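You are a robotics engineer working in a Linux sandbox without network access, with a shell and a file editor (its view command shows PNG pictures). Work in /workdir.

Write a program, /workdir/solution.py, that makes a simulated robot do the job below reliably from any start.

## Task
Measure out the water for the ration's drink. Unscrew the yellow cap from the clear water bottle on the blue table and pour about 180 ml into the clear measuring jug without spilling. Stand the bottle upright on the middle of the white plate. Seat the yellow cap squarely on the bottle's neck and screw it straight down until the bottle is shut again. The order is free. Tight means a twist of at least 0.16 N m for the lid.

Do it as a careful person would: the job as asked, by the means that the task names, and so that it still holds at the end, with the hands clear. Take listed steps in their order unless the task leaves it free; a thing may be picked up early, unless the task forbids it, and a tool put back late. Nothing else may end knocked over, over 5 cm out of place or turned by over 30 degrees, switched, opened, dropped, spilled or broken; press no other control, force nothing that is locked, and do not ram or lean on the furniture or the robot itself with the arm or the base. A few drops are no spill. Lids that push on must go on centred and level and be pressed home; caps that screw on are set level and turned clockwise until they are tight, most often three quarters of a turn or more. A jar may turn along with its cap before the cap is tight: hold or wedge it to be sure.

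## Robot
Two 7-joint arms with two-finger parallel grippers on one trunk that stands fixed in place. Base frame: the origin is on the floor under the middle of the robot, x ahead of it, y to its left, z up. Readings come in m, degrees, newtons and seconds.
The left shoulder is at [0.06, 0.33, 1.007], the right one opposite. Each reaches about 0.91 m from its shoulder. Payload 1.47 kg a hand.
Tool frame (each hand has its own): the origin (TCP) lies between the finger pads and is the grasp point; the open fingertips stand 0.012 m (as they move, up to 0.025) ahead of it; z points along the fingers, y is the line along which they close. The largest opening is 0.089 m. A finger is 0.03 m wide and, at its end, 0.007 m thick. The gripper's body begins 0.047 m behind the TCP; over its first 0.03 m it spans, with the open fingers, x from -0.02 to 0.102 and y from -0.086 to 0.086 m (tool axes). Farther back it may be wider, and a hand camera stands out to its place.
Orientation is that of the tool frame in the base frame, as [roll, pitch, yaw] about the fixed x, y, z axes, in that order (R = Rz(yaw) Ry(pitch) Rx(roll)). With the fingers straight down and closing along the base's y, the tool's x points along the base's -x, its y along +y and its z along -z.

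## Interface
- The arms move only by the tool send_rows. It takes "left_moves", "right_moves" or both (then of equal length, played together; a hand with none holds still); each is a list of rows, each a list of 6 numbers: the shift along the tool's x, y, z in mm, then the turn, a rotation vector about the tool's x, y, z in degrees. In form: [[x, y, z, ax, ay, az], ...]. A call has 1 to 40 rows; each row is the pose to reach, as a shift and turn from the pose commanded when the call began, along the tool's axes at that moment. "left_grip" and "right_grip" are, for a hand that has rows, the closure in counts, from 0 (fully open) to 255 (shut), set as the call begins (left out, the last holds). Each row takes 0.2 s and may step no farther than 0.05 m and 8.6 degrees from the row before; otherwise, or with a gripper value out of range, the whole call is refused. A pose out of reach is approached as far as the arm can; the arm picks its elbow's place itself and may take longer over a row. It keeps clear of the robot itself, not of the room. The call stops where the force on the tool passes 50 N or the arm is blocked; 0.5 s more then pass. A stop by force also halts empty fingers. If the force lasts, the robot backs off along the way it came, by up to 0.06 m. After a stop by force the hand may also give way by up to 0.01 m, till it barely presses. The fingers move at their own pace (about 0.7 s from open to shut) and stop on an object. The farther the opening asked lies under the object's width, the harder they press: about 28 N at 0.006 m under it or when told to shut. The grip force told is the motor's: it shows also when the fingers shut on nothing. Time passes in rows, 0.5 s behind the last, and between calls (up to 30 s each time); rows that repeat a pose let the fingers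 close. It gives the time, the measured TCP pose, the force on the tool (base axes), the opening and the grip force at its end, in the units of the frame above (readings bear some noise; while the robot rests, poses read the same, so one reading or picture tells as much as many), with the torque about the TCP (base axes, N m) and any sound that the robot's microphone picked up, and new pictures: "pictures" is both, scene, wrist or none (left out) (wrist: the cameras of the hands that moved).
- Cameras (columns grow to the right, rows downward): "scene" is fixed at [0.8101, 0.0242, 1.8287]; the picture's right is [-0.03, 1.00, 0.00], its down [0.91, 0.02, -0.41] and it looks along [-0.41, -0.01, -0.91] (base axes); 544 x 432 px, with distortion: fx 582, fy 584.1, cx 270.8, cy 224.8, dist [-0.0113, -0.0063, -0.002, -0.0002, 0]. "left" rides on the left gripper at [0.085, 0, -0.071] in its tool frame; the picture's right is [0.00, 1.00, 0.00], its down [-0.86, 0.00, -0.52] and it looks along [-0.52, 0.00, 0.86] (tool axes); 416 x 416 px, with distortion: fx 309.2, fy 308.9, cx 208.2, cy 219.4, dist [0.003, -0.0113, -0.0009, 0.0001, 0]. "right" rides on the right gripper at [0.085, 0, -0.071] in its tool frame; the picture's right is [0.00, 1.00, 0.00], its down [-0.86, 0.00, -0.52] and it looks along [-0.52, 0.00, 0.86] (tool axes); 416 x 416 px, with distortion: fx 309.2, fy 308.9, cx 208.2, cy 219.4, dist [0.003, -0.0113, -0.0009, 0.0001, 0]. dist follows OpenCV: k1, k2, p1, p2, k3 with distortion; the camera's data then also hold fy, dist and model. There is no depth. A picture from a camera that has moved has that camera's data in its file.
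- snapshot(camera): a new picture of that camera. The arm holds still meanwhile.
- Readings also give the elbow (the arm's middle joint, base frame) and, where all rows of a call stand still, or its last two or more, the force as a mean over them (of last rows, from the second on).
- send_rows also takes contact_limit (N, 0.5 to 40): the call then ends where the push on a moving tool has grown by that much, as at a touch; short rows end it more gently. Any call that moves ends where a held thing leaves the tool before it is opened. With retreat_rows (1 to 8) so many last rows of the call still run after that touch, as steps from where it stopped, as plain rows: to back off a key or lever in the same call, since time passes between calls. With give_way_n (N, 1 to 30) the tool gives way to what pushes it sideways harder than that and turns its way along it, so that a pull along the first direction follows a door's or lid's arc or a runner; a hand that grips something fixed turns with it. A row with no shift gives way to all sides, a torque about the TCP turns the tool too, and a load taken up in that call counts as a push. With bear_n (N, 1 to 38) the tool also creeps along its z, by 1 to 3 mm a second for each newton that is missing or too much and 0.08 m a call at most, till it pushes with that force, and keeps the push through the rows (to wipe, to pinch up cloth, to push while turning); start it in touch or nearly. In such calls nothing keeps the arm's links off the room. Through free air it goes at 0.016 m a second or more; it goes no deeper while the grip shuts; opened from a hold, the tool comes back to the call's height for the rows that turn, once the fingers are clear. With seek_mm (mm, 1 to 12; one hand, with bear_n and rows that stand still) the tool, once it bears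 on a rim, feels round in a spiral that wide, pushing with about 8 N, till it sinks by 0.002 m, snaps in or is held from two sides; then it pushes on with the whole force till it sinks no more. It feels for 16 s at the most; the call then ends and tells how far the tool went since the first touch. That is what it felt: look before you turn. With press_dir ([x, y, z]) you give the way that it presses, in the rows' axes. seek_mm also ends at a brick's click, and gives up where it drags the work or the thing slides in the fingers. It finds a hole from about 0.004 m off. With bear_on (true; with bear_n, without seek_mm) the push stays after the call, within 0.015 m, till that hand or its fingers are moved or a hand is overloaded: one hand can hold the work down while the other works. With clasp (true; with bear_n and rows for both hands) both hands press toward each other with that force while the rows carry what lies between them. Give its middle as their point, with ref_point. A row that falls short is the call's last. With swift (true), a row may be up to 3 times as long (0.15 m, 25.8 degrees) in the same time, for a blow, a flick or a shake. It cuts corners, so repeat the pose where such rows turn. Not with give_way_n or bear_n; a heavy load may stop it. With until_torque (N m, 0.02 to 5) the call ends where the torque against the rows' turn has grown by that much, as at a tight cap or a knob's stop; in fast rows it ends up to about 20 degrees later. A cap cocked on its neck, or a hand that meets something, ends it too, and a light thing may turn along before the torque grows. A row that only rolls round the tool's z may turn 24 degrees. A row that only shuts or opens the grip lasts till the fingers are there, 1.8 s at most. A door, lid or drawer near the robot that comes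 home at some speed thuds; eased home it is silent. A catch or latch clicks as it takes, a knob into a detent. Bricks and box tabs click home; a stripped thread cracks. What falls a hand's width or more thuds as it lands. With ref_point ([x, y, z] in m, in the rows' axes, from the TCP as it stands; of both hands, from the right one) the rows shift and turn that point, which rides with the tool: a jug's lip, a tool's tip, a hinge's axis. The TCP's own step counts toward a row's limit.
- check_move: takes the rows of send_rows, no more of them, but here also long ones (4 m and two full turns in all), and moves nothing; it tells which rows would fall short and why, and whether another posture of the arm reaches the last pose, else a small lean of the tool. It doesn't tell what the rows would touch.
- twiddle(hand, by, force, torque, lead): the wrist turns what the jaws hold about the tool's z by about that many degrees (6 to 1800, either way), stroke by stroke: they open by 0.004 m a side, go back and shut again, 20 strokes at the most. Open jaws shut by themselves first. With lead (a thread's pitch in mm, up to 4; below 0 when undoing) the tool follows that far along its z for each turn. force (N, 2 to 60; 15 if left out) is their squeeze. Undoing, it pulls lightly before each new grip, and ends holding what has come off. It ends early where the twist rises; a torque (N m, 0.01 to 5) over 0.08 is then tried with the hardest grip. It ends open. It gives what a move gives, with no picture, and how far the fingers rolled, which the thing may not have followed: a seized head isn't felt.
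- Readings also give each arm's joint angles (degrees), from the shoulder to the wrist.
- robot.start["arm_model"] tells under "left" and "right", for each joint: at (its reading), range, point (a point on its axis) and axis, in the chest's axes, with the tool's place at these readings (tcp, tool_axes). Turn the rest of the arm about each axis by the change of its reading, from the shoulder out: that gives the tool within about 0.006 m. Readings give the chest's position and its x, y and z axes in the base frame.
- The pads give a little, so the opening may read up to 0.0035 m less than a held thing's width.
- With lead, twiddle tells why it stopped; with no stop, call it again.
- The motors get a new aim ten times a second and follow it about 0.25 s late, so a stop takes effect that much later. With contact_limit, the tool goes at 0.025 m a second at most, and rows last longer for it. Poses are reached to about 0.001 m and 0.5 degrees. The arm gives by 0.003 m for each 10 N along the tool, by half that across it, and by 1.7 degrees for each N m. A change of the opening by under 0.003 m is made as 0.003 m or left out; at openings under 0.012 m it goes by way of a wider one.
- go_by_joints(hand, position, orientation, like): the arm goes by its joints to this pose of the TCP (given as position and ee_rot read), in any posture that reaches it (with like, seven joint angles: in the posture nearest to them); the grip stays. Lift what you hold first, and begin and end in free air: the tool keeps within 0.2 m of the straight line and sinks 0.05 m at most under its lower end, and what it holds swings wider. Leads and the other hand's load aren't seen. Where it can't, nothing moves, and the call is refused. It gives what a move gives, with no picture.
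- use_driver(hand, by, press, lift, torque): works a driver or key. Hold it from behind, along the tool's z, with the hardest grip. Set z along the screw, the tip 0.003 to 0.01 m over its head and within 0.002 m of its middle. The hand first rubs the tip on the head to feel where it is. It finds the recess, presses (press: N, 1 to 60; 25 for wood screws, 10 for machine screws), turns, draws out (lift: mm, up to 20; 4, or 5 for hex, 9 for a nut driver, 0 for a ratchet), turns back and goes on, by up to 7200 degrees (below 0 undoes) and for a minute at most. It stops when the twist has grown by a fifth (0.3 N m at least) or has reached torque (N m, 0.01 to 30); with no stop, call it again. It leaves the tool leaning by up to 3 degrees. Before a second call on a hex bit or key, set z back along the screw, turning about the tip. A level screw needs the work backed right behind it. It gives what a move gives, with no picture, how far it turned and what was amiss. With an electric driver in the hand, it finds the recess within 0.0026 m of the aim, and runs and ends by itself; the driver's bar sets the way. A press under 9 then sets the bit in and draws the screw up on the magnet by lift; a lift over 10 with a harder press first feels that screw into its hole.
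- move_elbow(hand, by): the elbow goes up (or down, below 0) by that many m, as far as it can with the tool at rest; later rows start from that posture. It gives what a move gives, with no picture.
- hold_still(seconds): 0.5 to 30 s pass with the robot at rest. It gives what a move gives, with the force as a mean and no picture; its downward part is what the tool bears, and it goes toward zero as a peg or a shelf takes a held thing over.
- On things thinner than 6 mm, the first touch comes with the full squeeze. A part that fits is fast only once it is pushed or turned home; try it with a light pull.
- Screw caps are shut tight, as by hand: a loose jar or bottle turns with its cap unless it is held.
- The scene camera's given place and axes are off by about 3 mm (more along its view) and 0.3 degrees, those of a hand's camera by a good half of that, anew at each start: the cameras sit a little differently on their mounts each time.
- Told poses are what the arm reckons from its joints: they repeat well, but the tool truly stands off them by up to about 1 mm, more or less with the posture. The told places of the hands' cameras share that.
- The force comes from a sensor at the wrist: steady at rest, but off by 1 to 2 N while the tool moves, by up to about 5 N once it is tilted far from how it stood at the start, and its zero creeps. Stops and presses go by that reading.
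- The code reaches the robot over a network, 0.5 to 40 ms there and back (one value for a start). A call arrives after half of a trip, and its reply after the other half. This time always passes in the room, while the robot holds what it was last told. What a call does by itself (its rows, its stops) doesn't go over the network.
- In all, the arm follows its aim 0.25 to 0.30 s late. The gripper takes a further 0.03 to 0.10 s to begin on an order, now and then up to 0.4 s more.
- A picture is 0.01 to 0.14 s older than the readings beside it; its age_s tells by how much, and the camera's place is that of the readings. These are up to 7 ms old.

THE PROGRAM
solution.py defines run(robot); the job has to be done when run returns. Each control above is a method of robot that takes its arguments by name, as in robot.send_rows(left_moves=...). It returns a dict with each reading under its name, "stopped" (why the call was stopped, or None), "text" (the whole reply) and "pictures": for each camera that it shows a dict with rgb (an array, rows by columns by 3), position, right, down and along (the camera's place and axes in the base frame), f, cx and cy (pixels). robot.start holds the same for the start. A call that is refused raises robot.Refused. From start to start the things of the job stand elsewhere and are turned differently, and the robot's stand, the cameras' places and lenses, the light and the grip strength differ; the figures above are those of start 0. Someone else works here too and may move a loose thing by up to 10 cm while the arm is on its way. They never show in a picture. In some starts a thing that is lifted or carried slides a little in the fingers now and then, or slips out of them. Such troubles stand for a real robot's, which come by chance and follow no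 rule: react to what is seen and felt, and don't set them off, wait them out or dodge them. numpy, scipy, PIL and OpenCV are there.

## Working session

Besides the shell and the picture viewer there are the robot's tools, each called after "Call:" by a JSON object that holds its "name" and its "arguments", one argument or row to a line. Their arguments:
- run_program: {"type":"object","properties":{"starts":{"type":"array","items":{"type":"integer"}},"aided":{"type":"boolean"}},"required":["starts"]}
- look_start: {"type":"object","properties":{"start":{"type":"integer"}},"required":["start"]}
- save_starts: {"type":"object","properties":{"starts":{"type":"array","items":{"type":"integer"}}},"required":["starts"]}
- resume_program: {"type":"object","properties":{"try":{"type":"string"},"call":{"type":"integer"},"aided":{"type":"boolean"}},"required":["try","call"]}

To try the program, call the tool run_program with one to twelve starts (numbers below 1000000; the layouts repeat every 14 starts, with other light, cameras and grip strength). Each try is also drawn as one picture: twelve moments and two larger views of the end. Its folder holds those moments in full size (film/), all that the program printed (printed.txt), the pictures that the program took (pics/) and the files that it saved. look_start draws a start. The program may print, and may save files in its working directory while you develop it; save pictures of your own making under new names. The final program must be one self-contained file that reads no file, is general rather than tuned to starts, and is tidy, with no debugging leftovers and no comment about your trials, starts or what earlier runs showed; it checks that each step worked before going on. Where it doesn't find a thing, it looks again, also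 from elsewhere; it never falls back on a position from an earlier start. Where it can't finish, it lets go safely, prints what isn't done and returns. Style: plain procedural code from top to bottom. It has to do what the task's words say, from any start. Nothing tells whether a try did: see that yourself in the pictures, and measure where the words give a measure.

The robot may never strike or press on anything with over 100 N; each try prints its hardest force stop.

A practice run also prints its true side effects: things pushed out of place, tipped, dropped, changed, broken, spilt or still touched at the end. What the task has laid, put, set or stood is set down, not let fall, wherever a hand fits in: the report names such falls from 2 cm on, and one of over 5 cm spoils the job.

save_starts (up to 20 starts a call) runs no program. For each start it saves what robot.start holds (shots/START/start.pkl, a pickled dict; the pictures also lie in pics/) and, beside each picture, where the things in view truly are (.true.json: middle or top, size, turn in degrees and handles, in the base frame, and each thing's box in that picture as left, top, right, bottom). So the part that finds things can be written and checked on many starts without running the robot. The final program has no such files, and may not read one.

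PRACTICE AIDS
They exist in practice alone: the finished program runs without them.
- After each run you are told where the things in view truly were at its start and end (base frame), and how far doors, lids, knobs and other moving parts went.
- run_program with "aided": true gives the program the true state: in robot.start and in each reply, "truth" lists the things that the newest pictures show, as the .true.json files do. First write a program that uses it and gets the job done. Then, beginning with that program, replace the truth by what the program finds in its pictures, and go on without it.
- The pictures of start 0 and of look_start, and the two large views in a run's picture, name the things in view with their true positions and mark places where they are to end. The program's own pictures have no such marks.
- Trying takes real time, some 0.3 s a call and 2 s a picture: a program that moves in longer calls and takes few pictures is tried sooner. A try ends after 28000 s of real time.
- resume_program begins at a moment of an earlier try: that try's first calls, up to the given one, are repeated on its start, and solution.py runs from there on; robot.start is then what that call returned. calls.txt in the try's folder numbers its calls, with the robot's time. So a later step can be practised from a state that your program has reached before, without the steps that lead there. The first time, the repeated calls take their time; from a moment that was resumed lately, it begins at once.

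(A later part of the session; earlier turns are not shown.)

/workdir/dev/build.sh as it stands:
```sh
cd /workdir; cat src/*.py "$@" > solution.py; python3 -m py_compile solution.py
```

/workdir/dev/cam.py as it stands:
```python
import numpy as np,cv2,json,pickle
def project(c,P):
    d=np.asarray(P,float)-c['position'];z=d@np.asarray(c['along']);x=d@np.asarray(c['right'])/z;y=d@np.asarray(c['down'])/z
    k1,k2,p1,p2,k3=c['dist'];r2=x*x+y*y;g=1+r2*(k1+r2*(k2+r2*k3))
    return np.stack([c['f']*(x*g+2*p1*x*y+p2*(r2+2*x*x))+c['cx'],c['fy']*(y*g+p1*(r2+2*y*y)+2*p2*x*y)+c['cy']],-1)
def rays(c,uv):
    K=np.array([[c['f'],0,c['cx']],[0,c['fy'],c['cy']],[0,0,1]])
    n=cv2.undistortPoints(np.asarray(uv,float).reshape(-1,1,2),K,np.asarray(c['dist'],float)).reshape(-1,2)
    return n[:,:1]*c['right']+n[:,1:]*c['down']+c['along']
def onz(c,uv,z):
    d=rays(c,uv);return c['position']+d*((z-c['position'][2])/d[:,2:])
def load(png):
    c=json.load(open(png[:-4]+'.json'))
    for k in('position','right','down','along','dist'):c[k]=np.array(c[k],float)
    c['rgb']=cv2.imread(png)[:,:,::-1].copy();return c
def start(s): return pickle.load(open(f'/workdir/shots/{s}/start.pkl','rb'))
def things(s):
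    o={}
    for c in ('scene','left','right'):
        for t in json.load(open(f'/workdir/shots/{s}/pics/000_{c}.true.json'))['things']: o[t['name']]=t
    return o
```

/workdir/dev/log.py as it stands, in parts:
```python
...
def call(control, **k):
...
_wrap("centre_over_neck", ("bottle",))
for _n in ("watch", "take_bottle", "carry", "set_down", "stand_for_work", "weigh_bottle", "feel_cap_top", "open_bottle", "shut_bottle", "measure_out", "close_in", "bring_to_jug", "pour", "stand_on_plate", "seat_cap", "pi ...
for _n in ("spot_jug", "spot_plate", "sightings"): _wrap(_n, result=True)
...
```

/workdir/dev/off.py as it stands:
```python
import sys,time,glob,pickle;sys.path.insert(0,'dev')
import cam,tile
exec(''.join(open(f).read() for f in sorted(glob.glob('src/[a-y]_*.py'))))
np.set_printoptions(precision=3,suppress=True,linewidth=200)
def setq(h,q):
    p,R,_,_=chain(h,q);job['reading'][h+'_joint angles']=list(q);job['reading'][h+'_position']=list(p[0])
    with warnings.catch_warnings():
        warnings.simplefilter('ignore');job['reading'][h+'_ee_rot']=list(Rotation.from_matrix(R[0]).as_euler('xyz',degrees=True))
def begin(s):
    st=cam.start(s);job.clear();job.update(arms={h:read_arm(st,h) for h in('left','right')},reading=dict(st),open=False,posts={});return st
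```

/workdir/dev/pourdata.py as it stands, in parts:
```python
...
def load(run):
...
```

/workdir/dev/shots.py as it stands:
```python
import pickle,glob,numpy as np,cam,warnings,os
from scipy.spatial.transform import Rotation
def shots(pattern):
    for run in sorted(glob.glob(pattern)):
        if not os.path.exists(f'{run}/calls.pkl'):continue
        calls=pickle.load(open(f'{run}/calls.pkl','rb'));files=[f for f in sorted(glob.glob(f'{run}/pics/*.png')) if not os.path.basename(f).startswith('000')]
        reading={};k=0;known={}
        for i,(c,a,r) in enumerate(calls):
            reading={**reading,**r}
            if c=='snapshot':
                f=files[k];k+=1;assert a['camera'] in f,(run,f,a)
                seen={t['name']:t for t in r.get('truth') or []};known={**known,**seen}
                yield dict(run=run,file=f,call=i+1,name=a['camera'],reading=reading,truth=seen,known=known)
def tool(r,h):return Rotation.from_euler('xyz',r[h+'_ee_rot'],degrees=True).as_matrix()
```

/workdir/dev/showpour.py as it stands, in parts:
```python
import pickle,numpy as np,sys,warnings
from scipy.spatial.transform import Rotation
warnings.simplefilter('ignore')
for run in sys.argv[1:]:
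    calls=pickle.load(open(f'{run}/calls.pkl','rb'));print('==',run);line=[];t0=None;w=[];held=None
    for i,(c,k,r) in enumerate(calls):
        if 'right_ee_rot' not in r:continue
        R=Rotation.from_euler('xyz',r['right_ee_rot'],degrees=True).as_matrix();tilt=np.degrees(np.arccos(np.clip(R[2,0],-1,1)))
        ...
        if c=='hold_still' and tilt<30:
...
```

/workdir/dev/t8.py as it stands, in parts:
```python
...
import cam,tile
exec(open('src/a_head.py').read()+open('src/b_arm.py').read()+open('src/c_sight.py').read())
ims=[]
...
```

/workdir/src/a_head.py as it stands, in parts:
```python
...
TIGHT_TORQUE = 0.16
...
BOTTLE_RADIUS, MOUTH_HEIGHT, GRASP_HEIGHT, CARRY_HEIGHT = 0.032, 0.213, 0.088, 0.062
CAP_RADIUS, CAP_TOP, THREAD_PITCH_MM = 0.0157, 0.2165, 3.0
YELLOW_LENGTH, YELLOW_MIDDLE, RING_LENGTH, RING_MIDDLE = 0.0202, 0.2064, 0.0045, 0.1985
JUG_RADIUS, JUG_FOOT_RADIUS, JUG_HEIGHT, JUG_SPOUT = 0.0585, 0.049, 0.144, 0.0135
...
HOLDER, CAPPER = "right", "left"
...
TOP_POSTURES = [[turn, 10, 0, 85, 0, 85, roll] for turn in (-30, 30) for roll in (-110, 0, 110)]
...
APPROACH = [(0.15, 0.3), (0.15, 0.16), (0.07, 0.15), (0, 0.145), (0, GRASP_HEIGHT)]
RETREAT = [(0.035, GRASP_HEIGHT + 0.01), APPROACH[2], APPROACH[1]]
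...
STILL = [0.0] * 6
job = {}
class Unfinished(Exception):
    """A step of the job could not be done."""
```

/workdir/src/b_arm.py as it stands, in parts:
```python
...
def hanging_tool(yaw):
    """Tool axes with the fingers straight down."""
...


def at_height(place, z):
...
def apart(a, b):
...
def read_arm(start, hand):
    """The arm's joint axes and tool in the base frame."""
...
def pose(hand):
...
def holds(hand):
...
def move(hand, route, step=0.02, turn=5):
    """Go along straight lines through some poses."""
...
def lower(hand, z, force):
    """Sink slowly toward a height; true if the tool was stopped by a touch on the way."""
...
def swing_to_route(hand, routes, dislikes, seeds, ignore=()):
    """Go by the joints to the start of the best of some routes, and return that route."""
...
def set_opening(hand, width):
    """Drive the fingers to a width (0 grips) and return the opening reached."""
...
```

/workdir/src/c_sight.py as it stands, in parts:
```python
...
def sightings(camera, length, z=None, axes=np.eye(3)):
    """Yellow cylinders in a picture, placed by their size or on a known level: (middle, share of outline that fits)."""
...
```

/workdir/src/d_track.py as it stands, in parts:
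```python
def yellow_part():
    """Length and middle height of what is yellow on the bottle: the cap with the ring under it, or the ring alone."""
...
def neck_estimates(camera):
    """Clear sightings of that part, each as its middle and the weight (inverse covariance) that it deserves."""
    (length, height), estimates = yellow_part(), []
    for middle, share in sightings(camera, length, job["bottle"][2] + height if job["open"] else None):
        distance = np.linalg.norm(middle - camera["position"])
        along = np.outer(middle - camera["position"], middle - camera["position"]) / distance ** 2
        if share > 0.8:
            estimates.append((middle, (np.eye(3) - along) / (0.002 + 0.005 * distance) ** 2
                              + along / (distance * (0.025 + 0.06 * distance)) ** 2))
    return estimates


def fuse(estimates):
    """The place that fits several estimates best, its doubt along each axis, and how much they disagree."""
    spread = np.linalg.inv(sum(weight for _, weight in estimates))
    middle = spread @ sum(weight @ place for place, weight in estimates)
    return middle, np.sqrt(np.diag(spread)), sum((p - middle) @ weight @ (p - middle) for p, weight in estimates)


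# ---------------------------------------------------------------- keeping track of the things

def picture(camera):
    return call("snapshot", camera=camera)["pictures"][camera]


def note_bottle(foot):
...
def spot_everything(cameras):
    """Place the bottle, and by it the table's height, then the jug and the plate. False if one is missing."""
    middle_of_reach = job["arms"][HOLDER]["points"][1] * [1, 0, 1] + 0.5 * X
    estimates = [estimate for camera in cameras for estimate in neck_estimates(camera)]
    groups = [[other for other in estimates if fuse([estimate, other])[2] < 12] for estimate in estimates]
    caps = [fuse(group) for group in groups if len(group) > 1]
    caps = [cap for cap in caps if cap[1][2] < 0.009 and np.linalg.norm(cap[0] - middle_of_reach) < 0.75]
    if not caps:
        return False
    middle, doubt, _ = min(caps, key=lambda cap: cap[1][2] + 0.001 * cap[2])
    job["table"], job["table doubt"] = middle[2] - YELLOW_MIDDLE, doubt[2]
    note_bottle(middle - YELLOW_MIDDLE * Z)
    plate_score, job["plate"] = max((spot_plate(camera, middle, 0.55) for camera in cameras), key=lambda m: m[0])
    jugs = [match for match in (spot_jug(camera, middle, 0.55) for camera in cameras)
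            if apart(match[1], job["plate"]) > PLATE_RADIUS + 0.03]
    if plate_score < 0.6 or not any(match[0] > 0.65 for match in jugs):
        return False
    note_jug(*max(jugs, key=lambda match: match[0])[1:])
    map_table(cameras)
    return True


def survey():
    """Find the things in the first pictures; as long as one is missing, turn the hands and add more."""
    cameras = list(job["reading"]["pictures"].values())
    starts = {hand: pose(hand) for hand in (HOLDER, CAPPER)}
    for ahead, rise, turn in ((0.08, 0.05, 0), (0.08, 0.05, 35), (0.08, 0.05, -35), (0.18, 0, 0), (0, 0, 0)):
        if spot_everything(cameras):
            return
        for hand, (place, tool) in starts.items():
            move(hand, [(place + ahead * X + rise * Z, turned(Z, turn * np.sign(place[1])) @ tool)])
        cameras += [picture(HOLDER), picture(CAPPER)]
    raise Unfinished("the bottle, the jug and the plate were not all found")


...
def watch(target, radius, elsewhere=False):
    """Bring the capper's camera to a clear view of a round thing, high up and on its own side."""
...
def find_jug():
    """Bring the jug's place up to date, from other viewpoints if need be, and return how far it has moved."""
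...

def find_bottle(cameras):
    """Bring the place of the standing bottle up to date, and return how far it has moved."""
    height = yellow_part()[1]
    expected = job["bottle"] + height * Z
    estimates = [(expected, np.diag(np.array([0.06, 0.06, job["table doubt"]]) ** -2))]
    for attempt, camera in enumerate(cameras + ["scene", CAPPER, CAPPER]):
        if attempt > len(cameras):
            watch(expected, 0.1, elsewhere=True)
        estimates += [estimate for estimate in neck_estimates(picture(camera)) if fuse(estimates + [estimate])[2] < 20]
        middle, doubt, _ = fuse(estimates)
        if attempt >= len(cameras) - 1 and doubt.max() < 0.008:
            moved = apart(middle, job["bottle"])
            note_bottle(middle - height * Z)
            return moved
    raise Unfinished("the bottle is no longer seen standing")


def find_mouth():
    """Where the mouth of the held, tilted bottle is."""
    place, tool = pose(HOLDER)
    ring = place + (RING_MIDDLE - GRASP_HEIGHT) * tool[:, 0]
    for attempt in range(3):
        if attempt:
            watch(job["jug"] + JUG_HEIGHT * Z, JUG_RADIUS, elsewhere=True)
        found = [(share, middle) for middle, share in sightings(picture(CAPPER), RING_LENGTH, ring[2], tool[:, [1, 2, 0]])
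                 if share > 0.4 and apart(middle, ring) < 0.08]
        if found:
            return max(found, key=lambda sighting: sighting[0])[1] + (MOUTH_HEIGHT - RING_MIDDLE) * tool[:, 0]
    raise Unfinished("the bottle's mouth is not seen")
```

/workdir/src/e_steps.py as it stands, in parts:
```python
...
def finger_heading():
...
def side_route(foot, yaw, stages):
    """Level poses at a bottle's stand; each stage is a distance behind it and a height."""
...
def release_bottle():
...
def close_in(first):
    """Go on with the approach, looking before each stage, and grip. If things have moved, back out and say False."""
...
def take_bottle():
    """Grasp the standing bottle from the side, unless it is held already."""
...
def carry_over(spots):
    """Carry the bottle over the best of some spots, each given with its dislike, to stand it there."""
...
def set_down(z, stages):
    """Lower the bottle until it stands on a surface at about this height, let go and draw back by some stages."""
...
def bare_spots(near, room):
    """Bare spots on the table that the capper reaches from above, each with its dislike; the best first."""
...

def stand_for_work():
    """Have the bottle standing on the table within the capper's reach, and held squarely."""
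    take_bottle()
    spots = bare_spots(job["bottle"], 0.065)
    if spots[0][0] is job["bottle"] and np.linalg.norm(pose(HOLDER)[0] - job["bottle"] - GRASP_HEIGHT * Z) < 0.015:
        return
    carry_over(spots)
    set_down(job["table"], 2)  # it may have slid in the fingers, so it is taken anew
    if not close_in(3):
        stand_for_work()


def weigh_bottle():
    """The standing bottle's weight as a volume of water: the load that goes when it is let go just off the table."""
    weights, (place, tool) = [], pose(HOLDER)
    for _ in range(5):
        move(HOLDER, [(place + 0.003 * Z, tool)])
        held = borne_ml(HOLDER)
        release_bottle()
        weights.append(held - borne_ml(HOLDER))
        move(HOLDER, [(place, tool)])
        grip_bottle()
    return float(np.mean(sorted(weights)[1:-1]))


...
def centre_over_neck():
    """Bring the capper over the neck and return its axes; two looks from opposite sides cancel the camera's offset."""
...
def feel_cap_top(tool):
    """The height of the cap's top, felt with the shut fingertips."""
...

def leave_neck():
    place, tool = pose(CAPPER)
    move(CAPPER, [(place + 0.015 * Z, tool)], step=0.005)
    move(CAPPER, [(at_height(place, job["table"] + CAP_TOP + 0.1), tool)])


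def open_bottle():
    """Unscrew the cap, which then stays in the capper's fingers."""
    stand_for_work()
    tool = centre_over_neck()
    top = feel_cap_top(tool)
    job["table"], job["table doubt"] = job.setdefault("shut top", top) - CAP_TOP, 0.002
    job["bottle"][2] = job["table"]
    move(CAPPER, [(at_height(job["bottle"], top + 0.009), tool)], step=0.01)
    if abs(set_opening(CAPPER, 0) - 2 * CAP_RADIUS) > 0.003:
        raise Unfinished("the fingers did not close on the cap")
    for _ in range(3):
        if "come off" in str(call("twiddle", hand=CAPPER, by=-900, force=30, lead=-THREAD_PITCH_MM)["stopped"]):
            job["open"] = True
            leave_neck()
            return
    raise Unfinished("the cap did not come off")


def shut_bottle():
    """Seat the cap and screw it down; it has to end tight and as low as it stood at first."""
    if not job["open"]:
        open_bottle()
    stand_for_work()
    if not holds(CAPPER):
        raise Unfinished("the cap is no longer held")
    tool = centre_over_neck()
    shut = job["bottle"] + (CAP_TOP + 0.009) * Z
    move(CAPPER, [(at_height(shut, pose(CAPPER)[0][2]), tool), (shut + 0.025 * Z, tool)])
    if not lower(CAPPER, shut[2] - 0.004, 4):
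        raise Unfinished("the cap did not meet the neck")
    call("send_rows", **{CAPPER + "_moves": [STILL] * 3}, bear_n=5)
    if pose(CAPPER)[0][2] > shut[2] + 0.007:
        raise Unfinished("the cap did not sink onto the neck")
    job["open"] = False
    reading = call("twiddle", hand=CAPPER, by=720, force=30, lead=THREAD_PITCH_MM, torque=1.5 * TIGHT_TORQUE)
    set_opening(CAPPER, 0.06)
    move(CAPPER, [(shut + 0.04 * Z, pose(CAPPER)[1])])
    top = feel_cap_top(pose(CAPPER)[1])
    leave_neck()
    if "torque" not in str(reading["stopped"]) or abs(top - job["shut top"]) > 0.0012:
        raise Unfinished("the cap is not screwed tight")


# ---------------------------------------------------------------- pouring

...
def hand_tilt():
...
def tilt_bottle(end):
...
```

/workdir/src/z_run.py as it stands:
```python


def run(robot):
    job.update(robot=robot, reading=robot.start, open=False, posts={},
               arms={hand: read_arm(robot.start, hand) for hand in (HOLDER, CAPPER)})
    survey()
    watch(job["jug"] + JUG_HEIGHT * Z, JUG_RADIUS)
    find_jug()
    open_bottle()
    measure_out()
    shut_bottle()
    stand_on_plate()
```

View /workdir/dev/v.png

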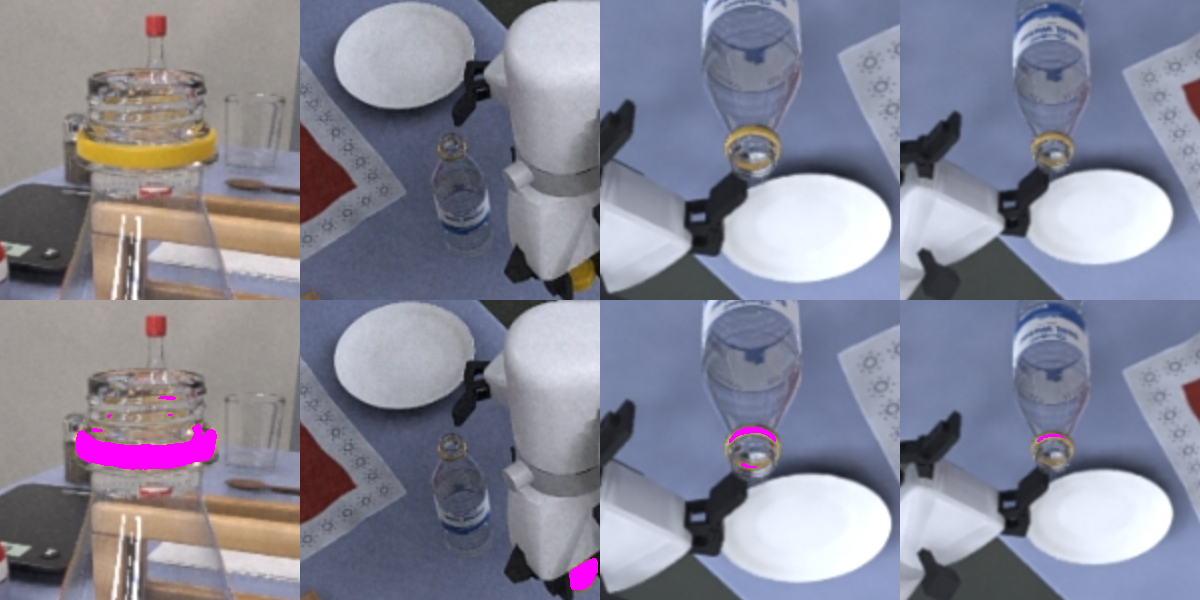

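```bash
cd /workdir && cat > dev/t21.py <<'E'
exec(open('dev/off.py').read())
from shots import *
begin(0);job['table']=0.7495
for s in shots(sys.argv[1]):
    r=s['reading']
    if s['name']!='right' or 'left_opening' not in r or not 0.028<r['left_opening']<0.034 or 'water bottle' not in s['truth']:continue
    b=s['truth']['water bottle'];c=cam.load(s['file'])
    mid=np.array([*b['centre'][:2],b['foot_top_z'][0]+RING_MIDDLE])
    print(s['file'],[((1000*(m-mid)).round(1)[:2],round(float(q),2)) for m,q in sightings(c,RING_LENGTH,mid[2]) if q>0.4],'free',[((1000*(m-mid)).round(1),round(float(q),2)) for m,q in sightings(c,RING_LENGTH) if q>0.4])
E
python3 dev/t21.py 'runs/026*'; python3 dev/showpour.py runs/026_start4 runs/026_start9 | cut -c1-400; cat dev/t19.py
```

```text
runs/026_start4/pics/138_right.png [(array([111.9,  32.5]), 0.54), (array([120.2,  24.8]), 0.54), (array([0.8, 4.8]), 0.78)] free [(array([1258.3, 1282.2, -265.8]), 1.0), (array([1483.4, 1375.8, -300.6]), 0.96), (array([-2.8, -3.3,  3.2]), 1.0)]
runs/026_start4/pics/148_right.png [(array([112.4,  33.7]), 0.54), (array([118.9,  24.5]), 0.54), (array([0.4, 4.4]), 0.78)] free [(array([1286.8, 1313.2, -272.8]), 1.0), (array([1355.7, 1252.3, -274.8]), 1.0), (array([-3.2, -3.7,  3.4]), 1.0)]
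runs/026_start9/pics/132_right.png [(array([145. ,  31.5]), 0.58), (array([23.4, 59.4]), 0.48), (array([-1.6,  1. ]), 0.89)] free [(array([1245.3, 1275.8, -258.5]), 1.0), (array([ 71.1, 327. , -49.3]), 1.0), (array([-2.4, -4. ,  1.8]), 1.0)]
runs/026_start9/pics/134_right.png [(array([139.9,  80.7]), 0.54), (array([15.7, 35.8]), 0.46), (array([-1.3,  1.4]), 0.85)] free [(array([1192.2, 1224.9, -245.4]), 1.0), (array([  95.3, 1083.7, -339.5]), 1.0), (array([ 25.5,  94.9, -21. ]), 0.88), (array([-1.6, -0.5,  1.4]), 1.0), (array([  32.3,  823.9, -349.7]), 0.77), (array([ 41. , 172.2, -70.3]), 0.92)]
== runs/026_start4
  weigh 231 z 0.8436
  weigh 264 z 0.8431
  weigh 263 z 0.8433
  weigh 264 z 0.8434
  weigh 292 z 0.8428
  call 86 tilt 81.8 drop 0 [194]
  call 88 tilt 85.4 drop 0 [148]
  call 94 tilt 88.6 drop 29 [199, 188, 181, 174, 170]
  call 99 tilt 90.8 drop 25 [146, 135, 125, 121]
  call 105 tilt 93.3 drop 33 [103, 90, 82, 76, 70]
  call 111 tilt 95.8 drop 28 [25, 14, 6, 0, -3]
== runs/026_start9
  weigh 324 z 0.8426
  weigh 288 z 0.8423
  weigh 294 z 0.8427
  weigh 299 z 0.8423
  weigh 283 z 0.8419
  call 79 tilt 80.7 drop 0 [412]
  call 81 tilt 84.3 drop 0 [400]
  call 87 tilt 87.3 drop 28 [397, 385, 379, 374, 369]
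  call 92 tilt 89.3 drop 28 [337, 327, 315, 309]
  call 98 tilt 91.8 drop 30 [300, 286, 277, 272, 270]
  call 102 tilt 93.3 drop 13 [283, 276, 270]
  call 105 tilt 94.0 drop 2 [252, 250]
  weigh 119 z 0.8408
  weigh 96 z 0.8415
  weigh 107 z 0.8416
  weigh 98 z 0.8406
  weigh 106 z 0.8413
import pickle,glob,numpy as np,re,warnings,sys
from scipy.spatial.transform import Rotation
from scipy.optimize import least_squares
warnings.simplefilter('ignore');np.set_printoptions(precision=2,suppress=True,linewidth=200)
def whole(run):
    calls=pickle.load(open(f'{run}/calls.pkl','rb'));track=[];reads=[];weighs=[];seg=0;prev=None;held=None
    for c,k,r in calls:
        if 'right_ee_rot' not in r:continue
        R=Rotation.from_euler('xyz',r['right_ee_rot'],degrees=True).as_matrix();tilt=np.degrees(np.arccos(np.clip(R[2,0],-1,1)))
        if prev and abs(R[2,2])<0.1 and max(tilt,prev[1])>30:
            if c=='send_rows':
                n=len(k['right_moves']);seg+=1
                track+=[(r['time_s']-0.5-0.2*n+0.15,prev[1]),(r['time_s']-0.5+0.25,tilt)]
            elif c=='hold_still':reads.append((r['time_s']-k['seconds']/2,-r['right_mean force'][2]/0.00981,seg))
        elif c=='hold_still':
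            v=-r['right_mean force'][2]/0.00981
            if r['right_opening']<0.07:held=v
            else:weighs.append((r['time_s'],held-v))
        prev=(r['time_s'],tilt)
    m=re.search(r'TRUE_SPILL (\S+)',open(f'{run}/printed.txt').read())
    return dict(run=run,track=np.array(track),reads=np.array(reads),weighs=np.array(weighs),exact=m and float(m[1]))
S=[(86.0,0.7,44.1,72,[-44,-57,-67,-73,-78,-86,-92,-97,-96,-98,-102,-101]),(86.0,0.8,2,42,[]),(86.1,0.8,6,60,[]),(86.0,0.8,12.1,67,[]),
(83.9,.8,28.1,20,[-29,-32,-36,-38,-40,-43,-46,-49,-47,-48,-51,-50]),(89,1.2,28.1,137,[-49,-76,-98,-109,-116,-127,-134,-139,-139,-144,-144,-145]),
(91.9,1.3,28.1,191,[-71,-111,-137,-151,-160,-172,-180,-183,-185,-190,-191,-190]),(95.3,1.5,28.1,245,[-120,-173,-202,-217,-228,-240,-246,-248,-251,-256,-258,-257]),
(97.9,1.7,28.1,271,[-158,-216,-244,-258,-269,-276,-282,-282,-283,-286,-286,-287]),(102.1,1.9,28.1,289,[]),(114.8,2.5,28.1,301,[])]
def spill(th,dt,T,ex,rd):
    nb=int((th-60)//4)+1
    return dict(track=np.array([(0.15+0.05,78),(dt-0.25,th),(dt+T+0.2,th),(dt+T+0.3+0.2*nb,60)]),reads=np.array([(dt+k+0.75,v,0) for k,v in enumerate(rd)]).reshape(-1,3),exact=ex)
SP=[spill(*s) for s in S]
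D=[whole(r) for r in sorted(sum((glob.glob('runs/'+p) for p in sys.argv[1:]),[]))]
D=[d for d in D if len(d['reads'])]
K=np.array([80,83,86,89,92,95,98,102,115.])
def sim(track,W,lean,C,k,n,g):
    ts=np.arange(track[0,0],track[-1,0],0.1);th=np.interp(ts,*track.T)+lean;cap=np.interp(th,[60,*K],[600,*C]);out=[]
    for c,kk in zip(cap.tolist(),(k*np.exp(g*(th-90))).tolist()):
        if W>c:
            h=W-0.05*kk*((W-c)/50)**n
            W=max(c,W-0.1*kk*(max(0,h-c)/50)**n)
        out.append(W)
    return ts+0.1,np.array(out)
def force(d,ts,W,scale=1):
    r=d['reads'];e=r[:,1]-np.interp(r[:,0],ts,W);same=np.diff(r[:,2])==0
    return np.diff(e)[same]/np.hypot(2*scale,0.08*np.diff(r[:,1])[same])
def res(p,n,g=None,show=False):
    C=np.append(p[:8],0);k,tare=p[8],p[10];g=p[9] if g is None else g;o=[0.02*np.diff(C[:7],2),[p[9]/1,p[11]/0.15]]
    for d in SP:
        ts,W=sim(d['track'],301,p[11],C,k,n,g);o+=[[(301-W[-1]-d['exact'])/1.2],force(d,ts,W,2)]
    if show:print('exact',np.array([x[0]*1.2 for x in o[2::2]]).round(1))
    for i,d in enumerate(D):
        W0,lean=p[12+2*i:14+2*i];ts,W=sim(d['track'],W0,lean,C,k,n,g);w=d['weighs'];m=np.interp(w[:,0],ts,W)+tare
        o+=[force(d,ts,W),(w[:,1]-m)/(2.5+0.03*m),[lean/0.2]]
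        if '011_start8' in d['run']:o.append([W0-301,(lean-p[11])/0.03])
        if d['exact']:o.append([(W0-W[-1]-d['exact'])/1.0])
        if show:print(d['run'],'W0',round(W0),'lean',round(lean,2),'poured',round(W0-W[-1]),'weigh res',(w[:,1]-m).round())
    return np.concatenate(o)
p0=[370,300,230,163,107,59,28,11,12,0,20,0]+sum(([d['weighs'][0,1]-20,0] for d in D),[])
for n,g in((1.5,0),(1.25,0),(1.25,None),(1,0),(1,None)):
    f=least_squares(res,p0,args=(n,g),x_scale=[10]*8+[1,0.02,3,0.1]+[4,0.2]*len(D),max_nfev=15);print(n,g,'C',f.x[:8],'k,g,tare,lean8',f.x[8:12].round(3),'cost',round(f.cost,1),len(f.fun))
    if (n,g)==(1.25,0):res(f.x,n,g,True)
```

```bash
cd /workdir && time python3 dev/t19.py '011_*' '026_start9' 2>&1 | cut -c1-220
```

```text
1.5 0 C [377.58 302.87 228.15 162.92 106.77  56.52  27.3   10.03] k,g,tare,lean8 [15.33 -0.   20.14  0.04] cost 116.8 314
1.25 0 C [375.96 303.38 230.8  164.52 108.41  58.2   28.84  11.58] k,g,tare,lean8 [16.57  0.   22.09  0.04] cost 109.6 314
exact [-1.  -1.9  2.   0.7  0.1 -0.3 -0.1  0.6 -0.  -0.  -0.7]
runs/011_start2 W0 302 lean -0.32 poured 179 weigh res [ -0.   9.  -8. -12.  13.   0.   4.   0.  15.  -4.  -2.  -4.]
runs/011_start4 W0 220 lean 0.04 poured 192 weigh res [-24.  10.  20.  -6. -20.  -3.   1.   2.   1.]
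runs/011_start5 W0 280 lean 0.1 poured 164 weigh res [-18.  -5.   2.  11.   8.   2. -12.   2.]
runs/011_start6 W0 255 lean 0.04 poured 179 weigh res [-13.   1. -10.   2.   5.  -2.   0.]
runs/011_start7 W0 243 lean 0.02 poured 173 weigh res [-2.  1.  1.  1.  1. -7.  3.]
runs/011_start8 W0 301 lean 0.04 poured 166 weigh res [ -1.   9. -13.   3.   6.  -2.  -3.]
runs/026_start9 W0 273 lean 0.09 poured 187 weigh res [ 29.  -6.  -1.   4. -12.  11. -12.  -1. -10.  -2.]
1.25 None C [376.69 303.45 230.22 164.46 108.52  58.39  29.03  11.87] k,g,tare,lean8 [16.87  0.02 22.63  0.04] cost 108.4 314
1 0 C [373.32 303.29 233.27 165.41 109.36  59.11  29.54  12.12] k,g,tare,lean8 [17.33  0.   24.48  0.05] cost 122.4 314
1 None C [375.66 303.96 232.27 165.56 109.73  59.39  29.51  12.12] k,g,tare,lean8 [18.18  0.04 25.22  0.06] cost 113.7 314
real	0m3.477s
user	0m3.602s
sys	0m0.052s
```

```bash
cd /workdir && cat > dev/t22.py <<'E'
exec(open('dev/off.py').read())
from shots import *
last=None
for s in shots(sys.argv[1]):
    r=s['reading']
    if 'left_opening' not in r or not 0.028<r['left_opening']<0.034 or 'lid' not in s['truth']:continue
    t=s['truth']['lid'];R=tool(r,'left');d=R.T@(np.array(t['centre'])-r['left_position'])
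    if s['run']!=last:print('\n',s['run'],end=' ');last=s['run']
    print(s['call'],s['name'][0],(1000*d).round().astype(int),round(t['tilt']-np.degrees(np.arccos(-R[2,2]))),end=' | ')
print(t)
E
python3 dev/t22.py 'runs/0[012][016]_*'
```

```text
 runs/010_start1 57 l [ 0  0 16] 0 | 59 l [ 0  0 16] 0 | 61 l [ 0  0 16] 0 | 111 l [ 0  0 16] 0 | 124 l [ 0  0 16] 1 | 126 l [ 0  0 15] 0 | 
 runs/010_start13 55 l [ 1  1 15] -1 | 57 l [ 1  0 15] -1 | 59 l [ 0  0 15] -1 | 102 l [ 1  1 15] -1 | 115 l [ 0  0 15] 1 | 117 l [ 0  1 15] 1 | 
 runs/010_start3 56 l [ 0  0 15] -1 | 58 l [-1 -1 15] -1 | 60 l [-1  0 15] -1 | 109 l [-1  0 15] -1 | 122 l [-1  0 14] 1 | 124 l [ 0  0 14] 1 | 
 runs/011_start2 66 l [ 1 -1 15] 1 | 68 l [ 0 -1 15] 1 | 70 l [ 0 -1 15] 1 | 129 l [ 1  0 15] 1 | 131 l [ 1  0 15] 1 | 133 l [ 1  0 15] 1 | 167 l [ 1  0 15] 1 | 169 l [ 1  0 15] 1 | 171 l [ 1  0 15] 1 | 199 l [ 1  0 15] 1 | 201 l [ 0  1 15] 1 | 202 s [ 0  1 15] 1 | 203 l [ 0  1 15] 1 | 204 r [ 0  1 15] 1 | 
 runs/011_start4 79 l [ 0  0 13] 0 | 81 l [ 0  0 13] 0 | 83 l [ 0  0 13] 0 | 140 l [ 0  0 13] 0 | 142 l [ 0  0 13] 0 | 144 l [ 0  0 13] 0 | 174 l [ 0  0 12] 0 | 175 s [ 0  0 12] 0 | 176 l [ 0  0 12] 0 | 177 r [ 0  0 12] 0 | 
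 runs/011_start5 74 l [ 0  0 15] 0 | 76 l [ 0  0 15] 0 | 78 l [ 0  0 15] 0 | 138 l [ 0  0 14] 0 | 140 l [ 1  0 14] 0 | 
 runs/011_start6 73 l [ 1 -1 14] 0 | 75 l [ 1 -1 14] 0 | 77 l [ 1 -1 14] 0 | 131 l [ 0  0 14] 0 | 133 l [ 0 -1 14] 0 | 135 l [ 0 -1 14] 0 | 163 l [ 0  0 14] 1 | 165 l [ 0  1 12] 0 | 
 runs/011_start7 71 l [ 0  1 14] 0 | 73 l [ 0  1 14] 0 | 75 l [ 0  1 14] 0 | 128 l [ 0  1 14] 0 | 130 l [ 0  1 14] 0 | 132 l [ 0  0 14] 0 | 165 l [ 0  0 15] 0 | 167 l [ 0 -1 15] 0 | 
 runs/011_start8 71 l [ 0  0 16] 0 | 74 l [ 0 -1 16] 0 | 76 l [-1 -1 16] 0 | 134 l [ 0 -1 16] 0 | 136 l [ 1  1 15] 0 | 
 runs/026_start4 79 l [ 0  0 12] 0 | 82 l [ 0  0 12] 0 | 84 l [ 0  0 12] 0 | 85 l [ 0  0 12] 0 | 117 r [ 0  0 12] 0 | 118 s [ 0  0 12] 0 | 121 l [0 0 8] -1 | 124 l [0 0 8] -1 | 125 s [0 0 7] -1 | 126 l [0 0 7] -1 | 127 r [0 0 7] -1 | 
 runs/026_start9 73 l [ 0  0 16] 0 | 75 l [ 0  0 15] 0 | 77 l [ 0  0 15] 0 | 78 l [ 0  0 15] 0 | 111 r [ 0  0 16] 0 | 113 r [ 0  0 16] 0 | 149 l [ 0  0 15] 0 | 151 l [ 0  0 16] 0 | {'name': 'lid', 'centre': [0.539, 0.061, 1.03], 'size': [0.032, 0.032, 0.013], 'yaw': -85.0, 'tilt': 0, 'foot_top_z': [1.024, 1.037]}
```

```bash
cd /workdir && python3 - <<'E'
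import re
def sub(f,a,b):
    s=open(f).read();assert s.count(a)==1,(f,a,s.count(a));open(f,'w').write(s.replace(a,b))
sub('src/d_track.py','''    (length, height), estimates = yellow_part(), []
    for middle, share in sightings(camera, length, job["bottle"][2] + height if job["open"] else None):
''' if False else 'def picture(camera):','def picture(camera):')
sub('src/c_sight.py','''    (length, height), estimates = yellow_part(), []
    for middle, share in sightings(camera, length, job["bottle"][2] + height if job["open"] else None):
''','''    (length, height), estimates = yellow_part(), []
    ring_from_above = job["open"] and camera["position"][2] > job["bottle"][2] + height + 0.12
    for middle, share in sightings(camera, length, job["bottle"][2] + height if ring_from_above else None):
''')
sub('src/c_sight.py','''    return middle, np.sqrt(np.diag(spread)), sum((p - middle) @ weight @ (p - middle) for p, weight in estimates)
''','''    return middle, np.sqrt(np.diag(spread)), sum((p - middle) @ weight @ (p - middle) for p, weight in estimates)


def agreeing_groups(estimates):
    return [[other for other in estimates if fuse([estimate, other])[2] < 12] for estimate in estimates]
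''')
sub('src/d_track.py','''    groups = [[other for other in estimates if fuse([estimate, other])[2] < 12] for estimate in estimates]
    caps = [fuse(group) for group in groups if len(group) > 1]
''','''    caps = [fuse(group) for group in agreeing_groups(estimates) if len(group) > 1]
''')
s=open('src/d_track.py').read()
a=s.index('def find_bottle');b=s.index('def find_mouth')
s=s[:a]+'''def find_bottle(cameras):
    """Bring the place of the standing bottle up to date, and return how far it has moved."""
    height, estimates = yellow_part()[1], []
    expected = job["bottle"] + height * Z, np.diag(np.array([0.04, 0.04, job["table doubt"]]) ** -2)
    for attempt, camera in enumerate(cameras + [CAPPER] * 4):
        if attempt > len(cameras):
            watch(expected[0], 0.1, elsewhere=True)
        estimates += [estimate for estimate in neck_estimates(picture(camera)) if fuse([expected, estimate])[2] < 16]
        places = [fuse([expected] + group) for group in agreeing_groups(estimates)]
        places = [place for place in places if place[1].max() < 0.008]
        if places and attempt >= len(cameras) - 1:
            middle = min(places, key=lambda place: place[1].max() + 0.0003 * place[2])[0]
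            moved = apart(middle, job["bottle"])
            note_bottle(middle - height * Z)
            return moved
    raise Unfinished("the bottle is no longer seen standing")


'''+s[b:]
open('src/d_track.py','w').write(s)
s=open('src/e_steps.py').read()
a=s.index('def stand_for_work');b=s.index('def weigh_bottle')
s=s[:a]+'''def stand_for_work():
    """Have the bottle standing on the table within the capper's reach, and held squarely."""
    for _ in range(3):
        take_bottle()
        spots = bare_spots(job["bottle"], 0.065)
        if spots[0][0] is job["bottle"] and np.linalg.norm(pose(HOLDER)[0] - job["bottle"] - GRASP_HEIGHT * Z) < 0.015:
            return
        carry_over(spots)
        set_down(job["table"], 2)  # it may have slid in the fingers, so it is taken anew
        if close_in(3):
            return
    raise Unfinished("the bottle did not stay where it was set down")


'''+s[b:]
a=s.index('def shut_bottle');b=s.index('# ---------------------------------------------------------------- pouring')
s=s[:a]+'''def seat_cap():
    """Set the held cap on the neck and take it anew, as it may have slid in the fingers."""
    tool = centre_over_neck()
    seated = at_height(job["bottle"], job["shut top"] + 0.0125)
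    move(CAPPER, [(at_height(seated, pose(CAPPER)[0][2]), tool), (seated + 0.022 * Z, tool)])
    if not lower(CAPPER, seated[2] - 0.014, 4):
        raise Unfinished("the cap did not meet the neck")
    call("send_rows", **{CAPPER + "_moves": [STILL] * 3}, bear_n=5)
    if pose(CAPPER)[0][2] > seated[2] + 0.0035:
        call("send_rows", **{CAPPER + "_moves": [STILL] * 3}, bear_n=8, seek_mm=6)
    if pose(CAPPER)[0][2] > seated[2] + 0.0035:
        raise Unfinished("the cap did not sink onto the neck")
    job["open"] = False
    set_opening(CAPPER, 0.042)
    move(CAPPER, [(at_height(pose(CAPPER)[0], seated[2]), tool)])
    grip_cap()
    call("send_rows", **{CAPPER + "_moves": [STILL] * 3}, bear_n=5)


def shut_bottle():
    """Seat the cap and screw it down; it has to end tight and as low as it stood at first."""
    if not job["open"]:
        open_bottle()
    stand_for_work()
    if not holds(CAPPER):
        raise Unfinished("the cap is no longer held")
    seat_cap()
    reading = call("twiddle", hand=CAPPER, by=720, force=30, lead=THREAD_PITCH_MM, torque=1.5 * TIGHT_TORQUE)
    set_opening(CAPPER, 0.06)
    place, tool = pose(CAPPER)
    move(CAPPER, [(place + 0.04 * Z, tool)])
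    top = feel_cap_top(tool)
    leave_neck()
    if "torque" not in str(reading["stopped"]) or abs(top - job["shut top"]) > 0.0012:
        raise Unfinished("the cap is not screwed tight")


'''+s[b:]
open('src/e_steps.py','w').write(s)
sub('src/e_steps.py','''    if abs(set_opening(CAPPER, 0) - 2 * CAP_RADIUS) > 0.003:
        raise Unfinished("the fingers did not close on the cap")
    for _ in range(3):''','''    grip_cap()
    for _ in range(3):''')
sub('src/e_steps.py','''def leave_neck():''','''def grip_cap():
    if abs(set_opening(CAPPER, 0) - 2 * CAP_RADIUS) > 0.003:
        raise Unfinished("the fingers did not close on the cap")


def leave_neck():''')
open('src/z_run.py','w').write('''

# ---------------------------------------------------------------- the whole job

def recover():
    """After a mishap: right the bottle, and draw back the capper and, if it is empty, the holder."""
    if "table" not in job:
        return
    if abs(pose(HOLDER)[1][2, 2]) < 0.2 and hand_tilt() > 5 and "aim" in job:
        tilt_bottle(0)
    if pose(CAPPER)[0][2] < job["table"] + CAP_TOP + 0.07:
        if not (job["open"] and holds(CAPPER)):
            set_opening(CAPPER, 0.06)
        leave_neck()
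    place = pose(HOLDER)[0]
    if not holds(HOLDER) and hand_tilt() < 5 and place[2] < job["table"] + APPROACH[0][1] - 0.01:
        if "bottle" not in job["posts"]:
            job["bottle"] = at_height(place, job["table"])
        release_bottle()
        stages = [(back, max(height, place[2] - job["table"])) for back, height in RETREAT[1:] + APPROACH[:1]]
        move(HOLDER, side_route(at_height(place, job["table"]), finger_heading(), stages), step=0.012)
        find_bottle([HOLDER])


def put_bottle_down():
    if holds(HOLDER):
        carry_over(bare_spots(job["bottle"], 0.065))
        set_down(job["table"], len(RETREAT))


def put_cap_down():
    if holds(CAPPER):
        spots = [(spot, dislike) for spot, dislike in bare_spots(job["bottle"] + 0.12 * Y, 0.04)]
        routes = [[(spot + height * Z, hanging_tool(0)) for height in (0.31, 0.04)] for spot, _ in spots]
        move(CAPPER, swing_to_route(CAPPER, routes, [dislike for _, dislike in spots], TOP_POSTURES))
        if lower(CAPPER, job["table"] + 0.01, 3):
            set_opening(CAPPER, 0.06)
        leave_neck()


def succeeds(*actions):
    try:
        for action in actions:
            action()
    except (Unfinished, job["robot"].Refused) as trouble:
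        print(f"Trouble: {trouble}.")
        return False
    return True


def run(robot):
    job.clear()
    job.update(robot=robot, reading=robot.start, open=False, posts={},
               arms={hand: read_arm(robot.start, hand) for hand in (HOLDER, CAPPER)})
    steps = [(survey, "finding the things"), (open_bottle, "opening the bottle"), (measure_out, "pouring the water"),
             (shut_bottle, "screwing the cap on"), (stand_on_plate, "standing the bottle on the plate")]
    for index, (step, _) in enumerate(steps):
        if not (succeeds(step) or succeeds(recover, step) or succeeds(recover, step)):
            for action in (recover, put_bottle_down, put_cap_down):
                succeeds(action)
            print("Not done: " + ", ".join(name for _, name in steps[index:]) + ".")
            return
    print("The water is measured out, and the shut bottle stands on the plate.")
''')
sub('src/d_track.py','''        if spot_everything(cameras):
            return
''','''        if spot_everything(cameras):
            watch(job["jug"] + JUG_HEIGHT * Z, JUG_RADIUS)
            find_jug()
            return
''')
sub('dev/log.py','"seat_cap", "pick_up_cap"','"seat_cap", "pick_up_cap", "recover"')
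E
cat >> dev/log.py <<'E'
_print0 = print
def print(*a, **k):
    _print0(*a, **k)
    if "file" not in k: _print0("  PRINT", len(_calls), *a, file=_log, flush=True)
E
sh dev/build.sh dev/log.py
```

```text
Traceback (most recent call last):
  File "<stdin>", line 7, in <module>
  File "<stdin>", line 3, in sub
AssertionError: ('src/c_sight.py', '    (length, height), estimates = yellow_part(), []\n    for middle, share in sightings(camera, length, job["bottle"][2] + height if job["open"] else None):\n', 0)
```

Call:
{"name": "run_program", "arguments": {
  "starts": [4,6,10,11],
  "aided": true
}}

```text
start 4: the program ran to its end; ended at 189 s after 127 calls; force stops 0; side effects: water bottle/cap is still touched; picture: runs/027_start4/film.png
truly, at the start (base frame, m): water bottle middle [0.59, 0.045, 0.856], turned -149.0 degrees; measuring jug middle [0.434, 0.315, 0.822], turned -11.0 degrees; side plate middle [0.735, -0.231, 0.76], turned -131.0 degrees; lid middle [0.59, 0.045, 0.96], turned -149.0 degrees
truly, at the end (base frame, m): water bottle middle [0.592, 0.053, 0.856], turned -160.0 degrees; measuring jug middle [0.434, 0.315, 0.822], turned -11.0 degrees; side plate middle [0.735, -0.231, 0.76], turned -131.0 degrees; lid middle [0.526, 0.275, 1.264], turned 108.0 degrees; pouch stand middle [0.743, 0.261, 0.8], turned 135.0 degrees; dial middle [0.587, 0.375, 0.798], turned to 0.0 degrees (shut 0.0, open 355.0); kitchen timer middle [0.587, 0.375, 0.767], turned -45.0 degrees
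truly, parts that move: dial turns from 0 (shut) to 355 (open) degrees: 0 at the start, 0 to 0 on the way, 0 at the end; kitchen scale tare button slides from 0 (shut) to 2 (open) mm: -0 at the start, -0 to -0 on the way, -0 at the end
FAILED Unfinished('the bottle is no longer seen standing') call 124
calls 127 time 188.9

start 6: the program ran to its end; ended at 326 s after 197 calls; force stops 0; side effects: none; picture: runs/027_start6/film.png
truly, at the start (base frame, m): water bottle middle [0.402, -0.421, 0.856], turned 132.0 degrees; measuring jug middle [0.513, -0.041, 0.822], turned -38.0 degrees; side plate middle [0.319, -0.669, 0.76], turned 138.0 degrees; lid middle [0.402, -0.421, 0.96], turned 132.0 degrees
truly, at the end (base frame, m): water bottle middle [0.32, -0.67, 0.863], turned 112.0 degrees; measuring jug middle [0.513, -0.041, 0.822], turned -38.0 degrees; side plate middle [0.319, -0.669, 0.76], turned 138.0 degrees; lid middle [0.32, -0.67, 0.966], turned -61.0 degrees
truly, parts that move: dial turns from 0 (shut) to 355 (open) degrees: 0 at the start, 0 to 0 on the way, 0 at the end; kitchen scale tare button slides from 0 (shut) to 2 (open) mm: -0 at the start, -0 to -0 on the way, -0 at the end
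By the bottle's weight, the jug holds 169 ml.
calls 197 time 325.9

start 10: the program ran to its end; ended at 277 s after 171 calls; force stops 0; side effects: water bottle is still touched; picture: runs/027_start10/film.png
truly, at the start (base frame, m): water bottle middle [0.571, 0.083, 0.856], turned -153.0 degrees; measuring jug middle [0.477, 0.4, 0.822], turned -41.0 degrees; side plate middle [0.774, -0.299, 0.76], turned -44.0 degrees; lid middle [0.571, 0.083, 0.96], turned -153.0 degrees
truly, at the end (base frame, m): water bottle middle [0.574, 0.088, 0.857], turned -156.0 degrees; measuring jug middle [0.477, 0.4, 0.822], turned -41.0 degrees; side plate middle [0.774, -0.299, 0.76], turned -44.0 degrees; lid middle [0.574, 0.088, 0.96], turned 28.0 degrees; pouch stand middle [0.778, 0.297, 0.8], turned 135.0 degrees; dial middle [0.622, 0.41, 0.798], turned to 0.0 degrees (shut 0.0, open 355.0); kitchen timer middle [0.622, 0.41, 0.767], turned -45.0 degrees; kitchen scale tare button middle [0.703, 0.462, 0.769], slid to -0.0 (shut 0.0, open 0.002)
truly, parts that move: dial turns from 0 (shut) to 355 (open) degrees: 0 at the start, 0 to 0 on the way, 0 at the end; kitchen scale tare button slides from 0 (shut) to 2 (open) mm: -0 at the start, -0 to -0 on the way, -0 at the end
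By the bottle's weight, the jug holds 185 ml.
FAILED Refused('it found no way there; nothing moved') call 167
calls 170 time 276.5

start 11: the program ran to its end; ended at 314 s after 185 calls; force stops 0; side effects: none; picture: runs/027_start11/film.png
truly, at the start (base frame, m): water bottle middle [0.518, -0.005, 0.856], turned -7.0 degrees; measuring jug middle [0.391, 0.284, 0.822], turned -134.0 degrees; side plate middle [0.664, -0.213, 0.76], turned -18.0 degrees; lid middle [0.518, -0.005, 0.96], turned -7.0 degrees
truly, at the end (base frame, m): water bottle middle [0.663, -0.21, 0.863], turned -64.0 degrees; measuring jug middle [0.391, 0.284, 0.822], turned -134.0 degrees; side plate middle [0.664, -0.213, 0.76], turned -18.0 degrees; lid middle [0.663, -0.21, 0.966], turned 82.0 degrees
truly, parts that move: dial turns from 0 (shut) to 355 (open) degrees: 0 at the start, 0 to 0 on the way, 0 at the end
By the bottle's weight, the jug holds 179 ml.
calls 185 time 313.5
```

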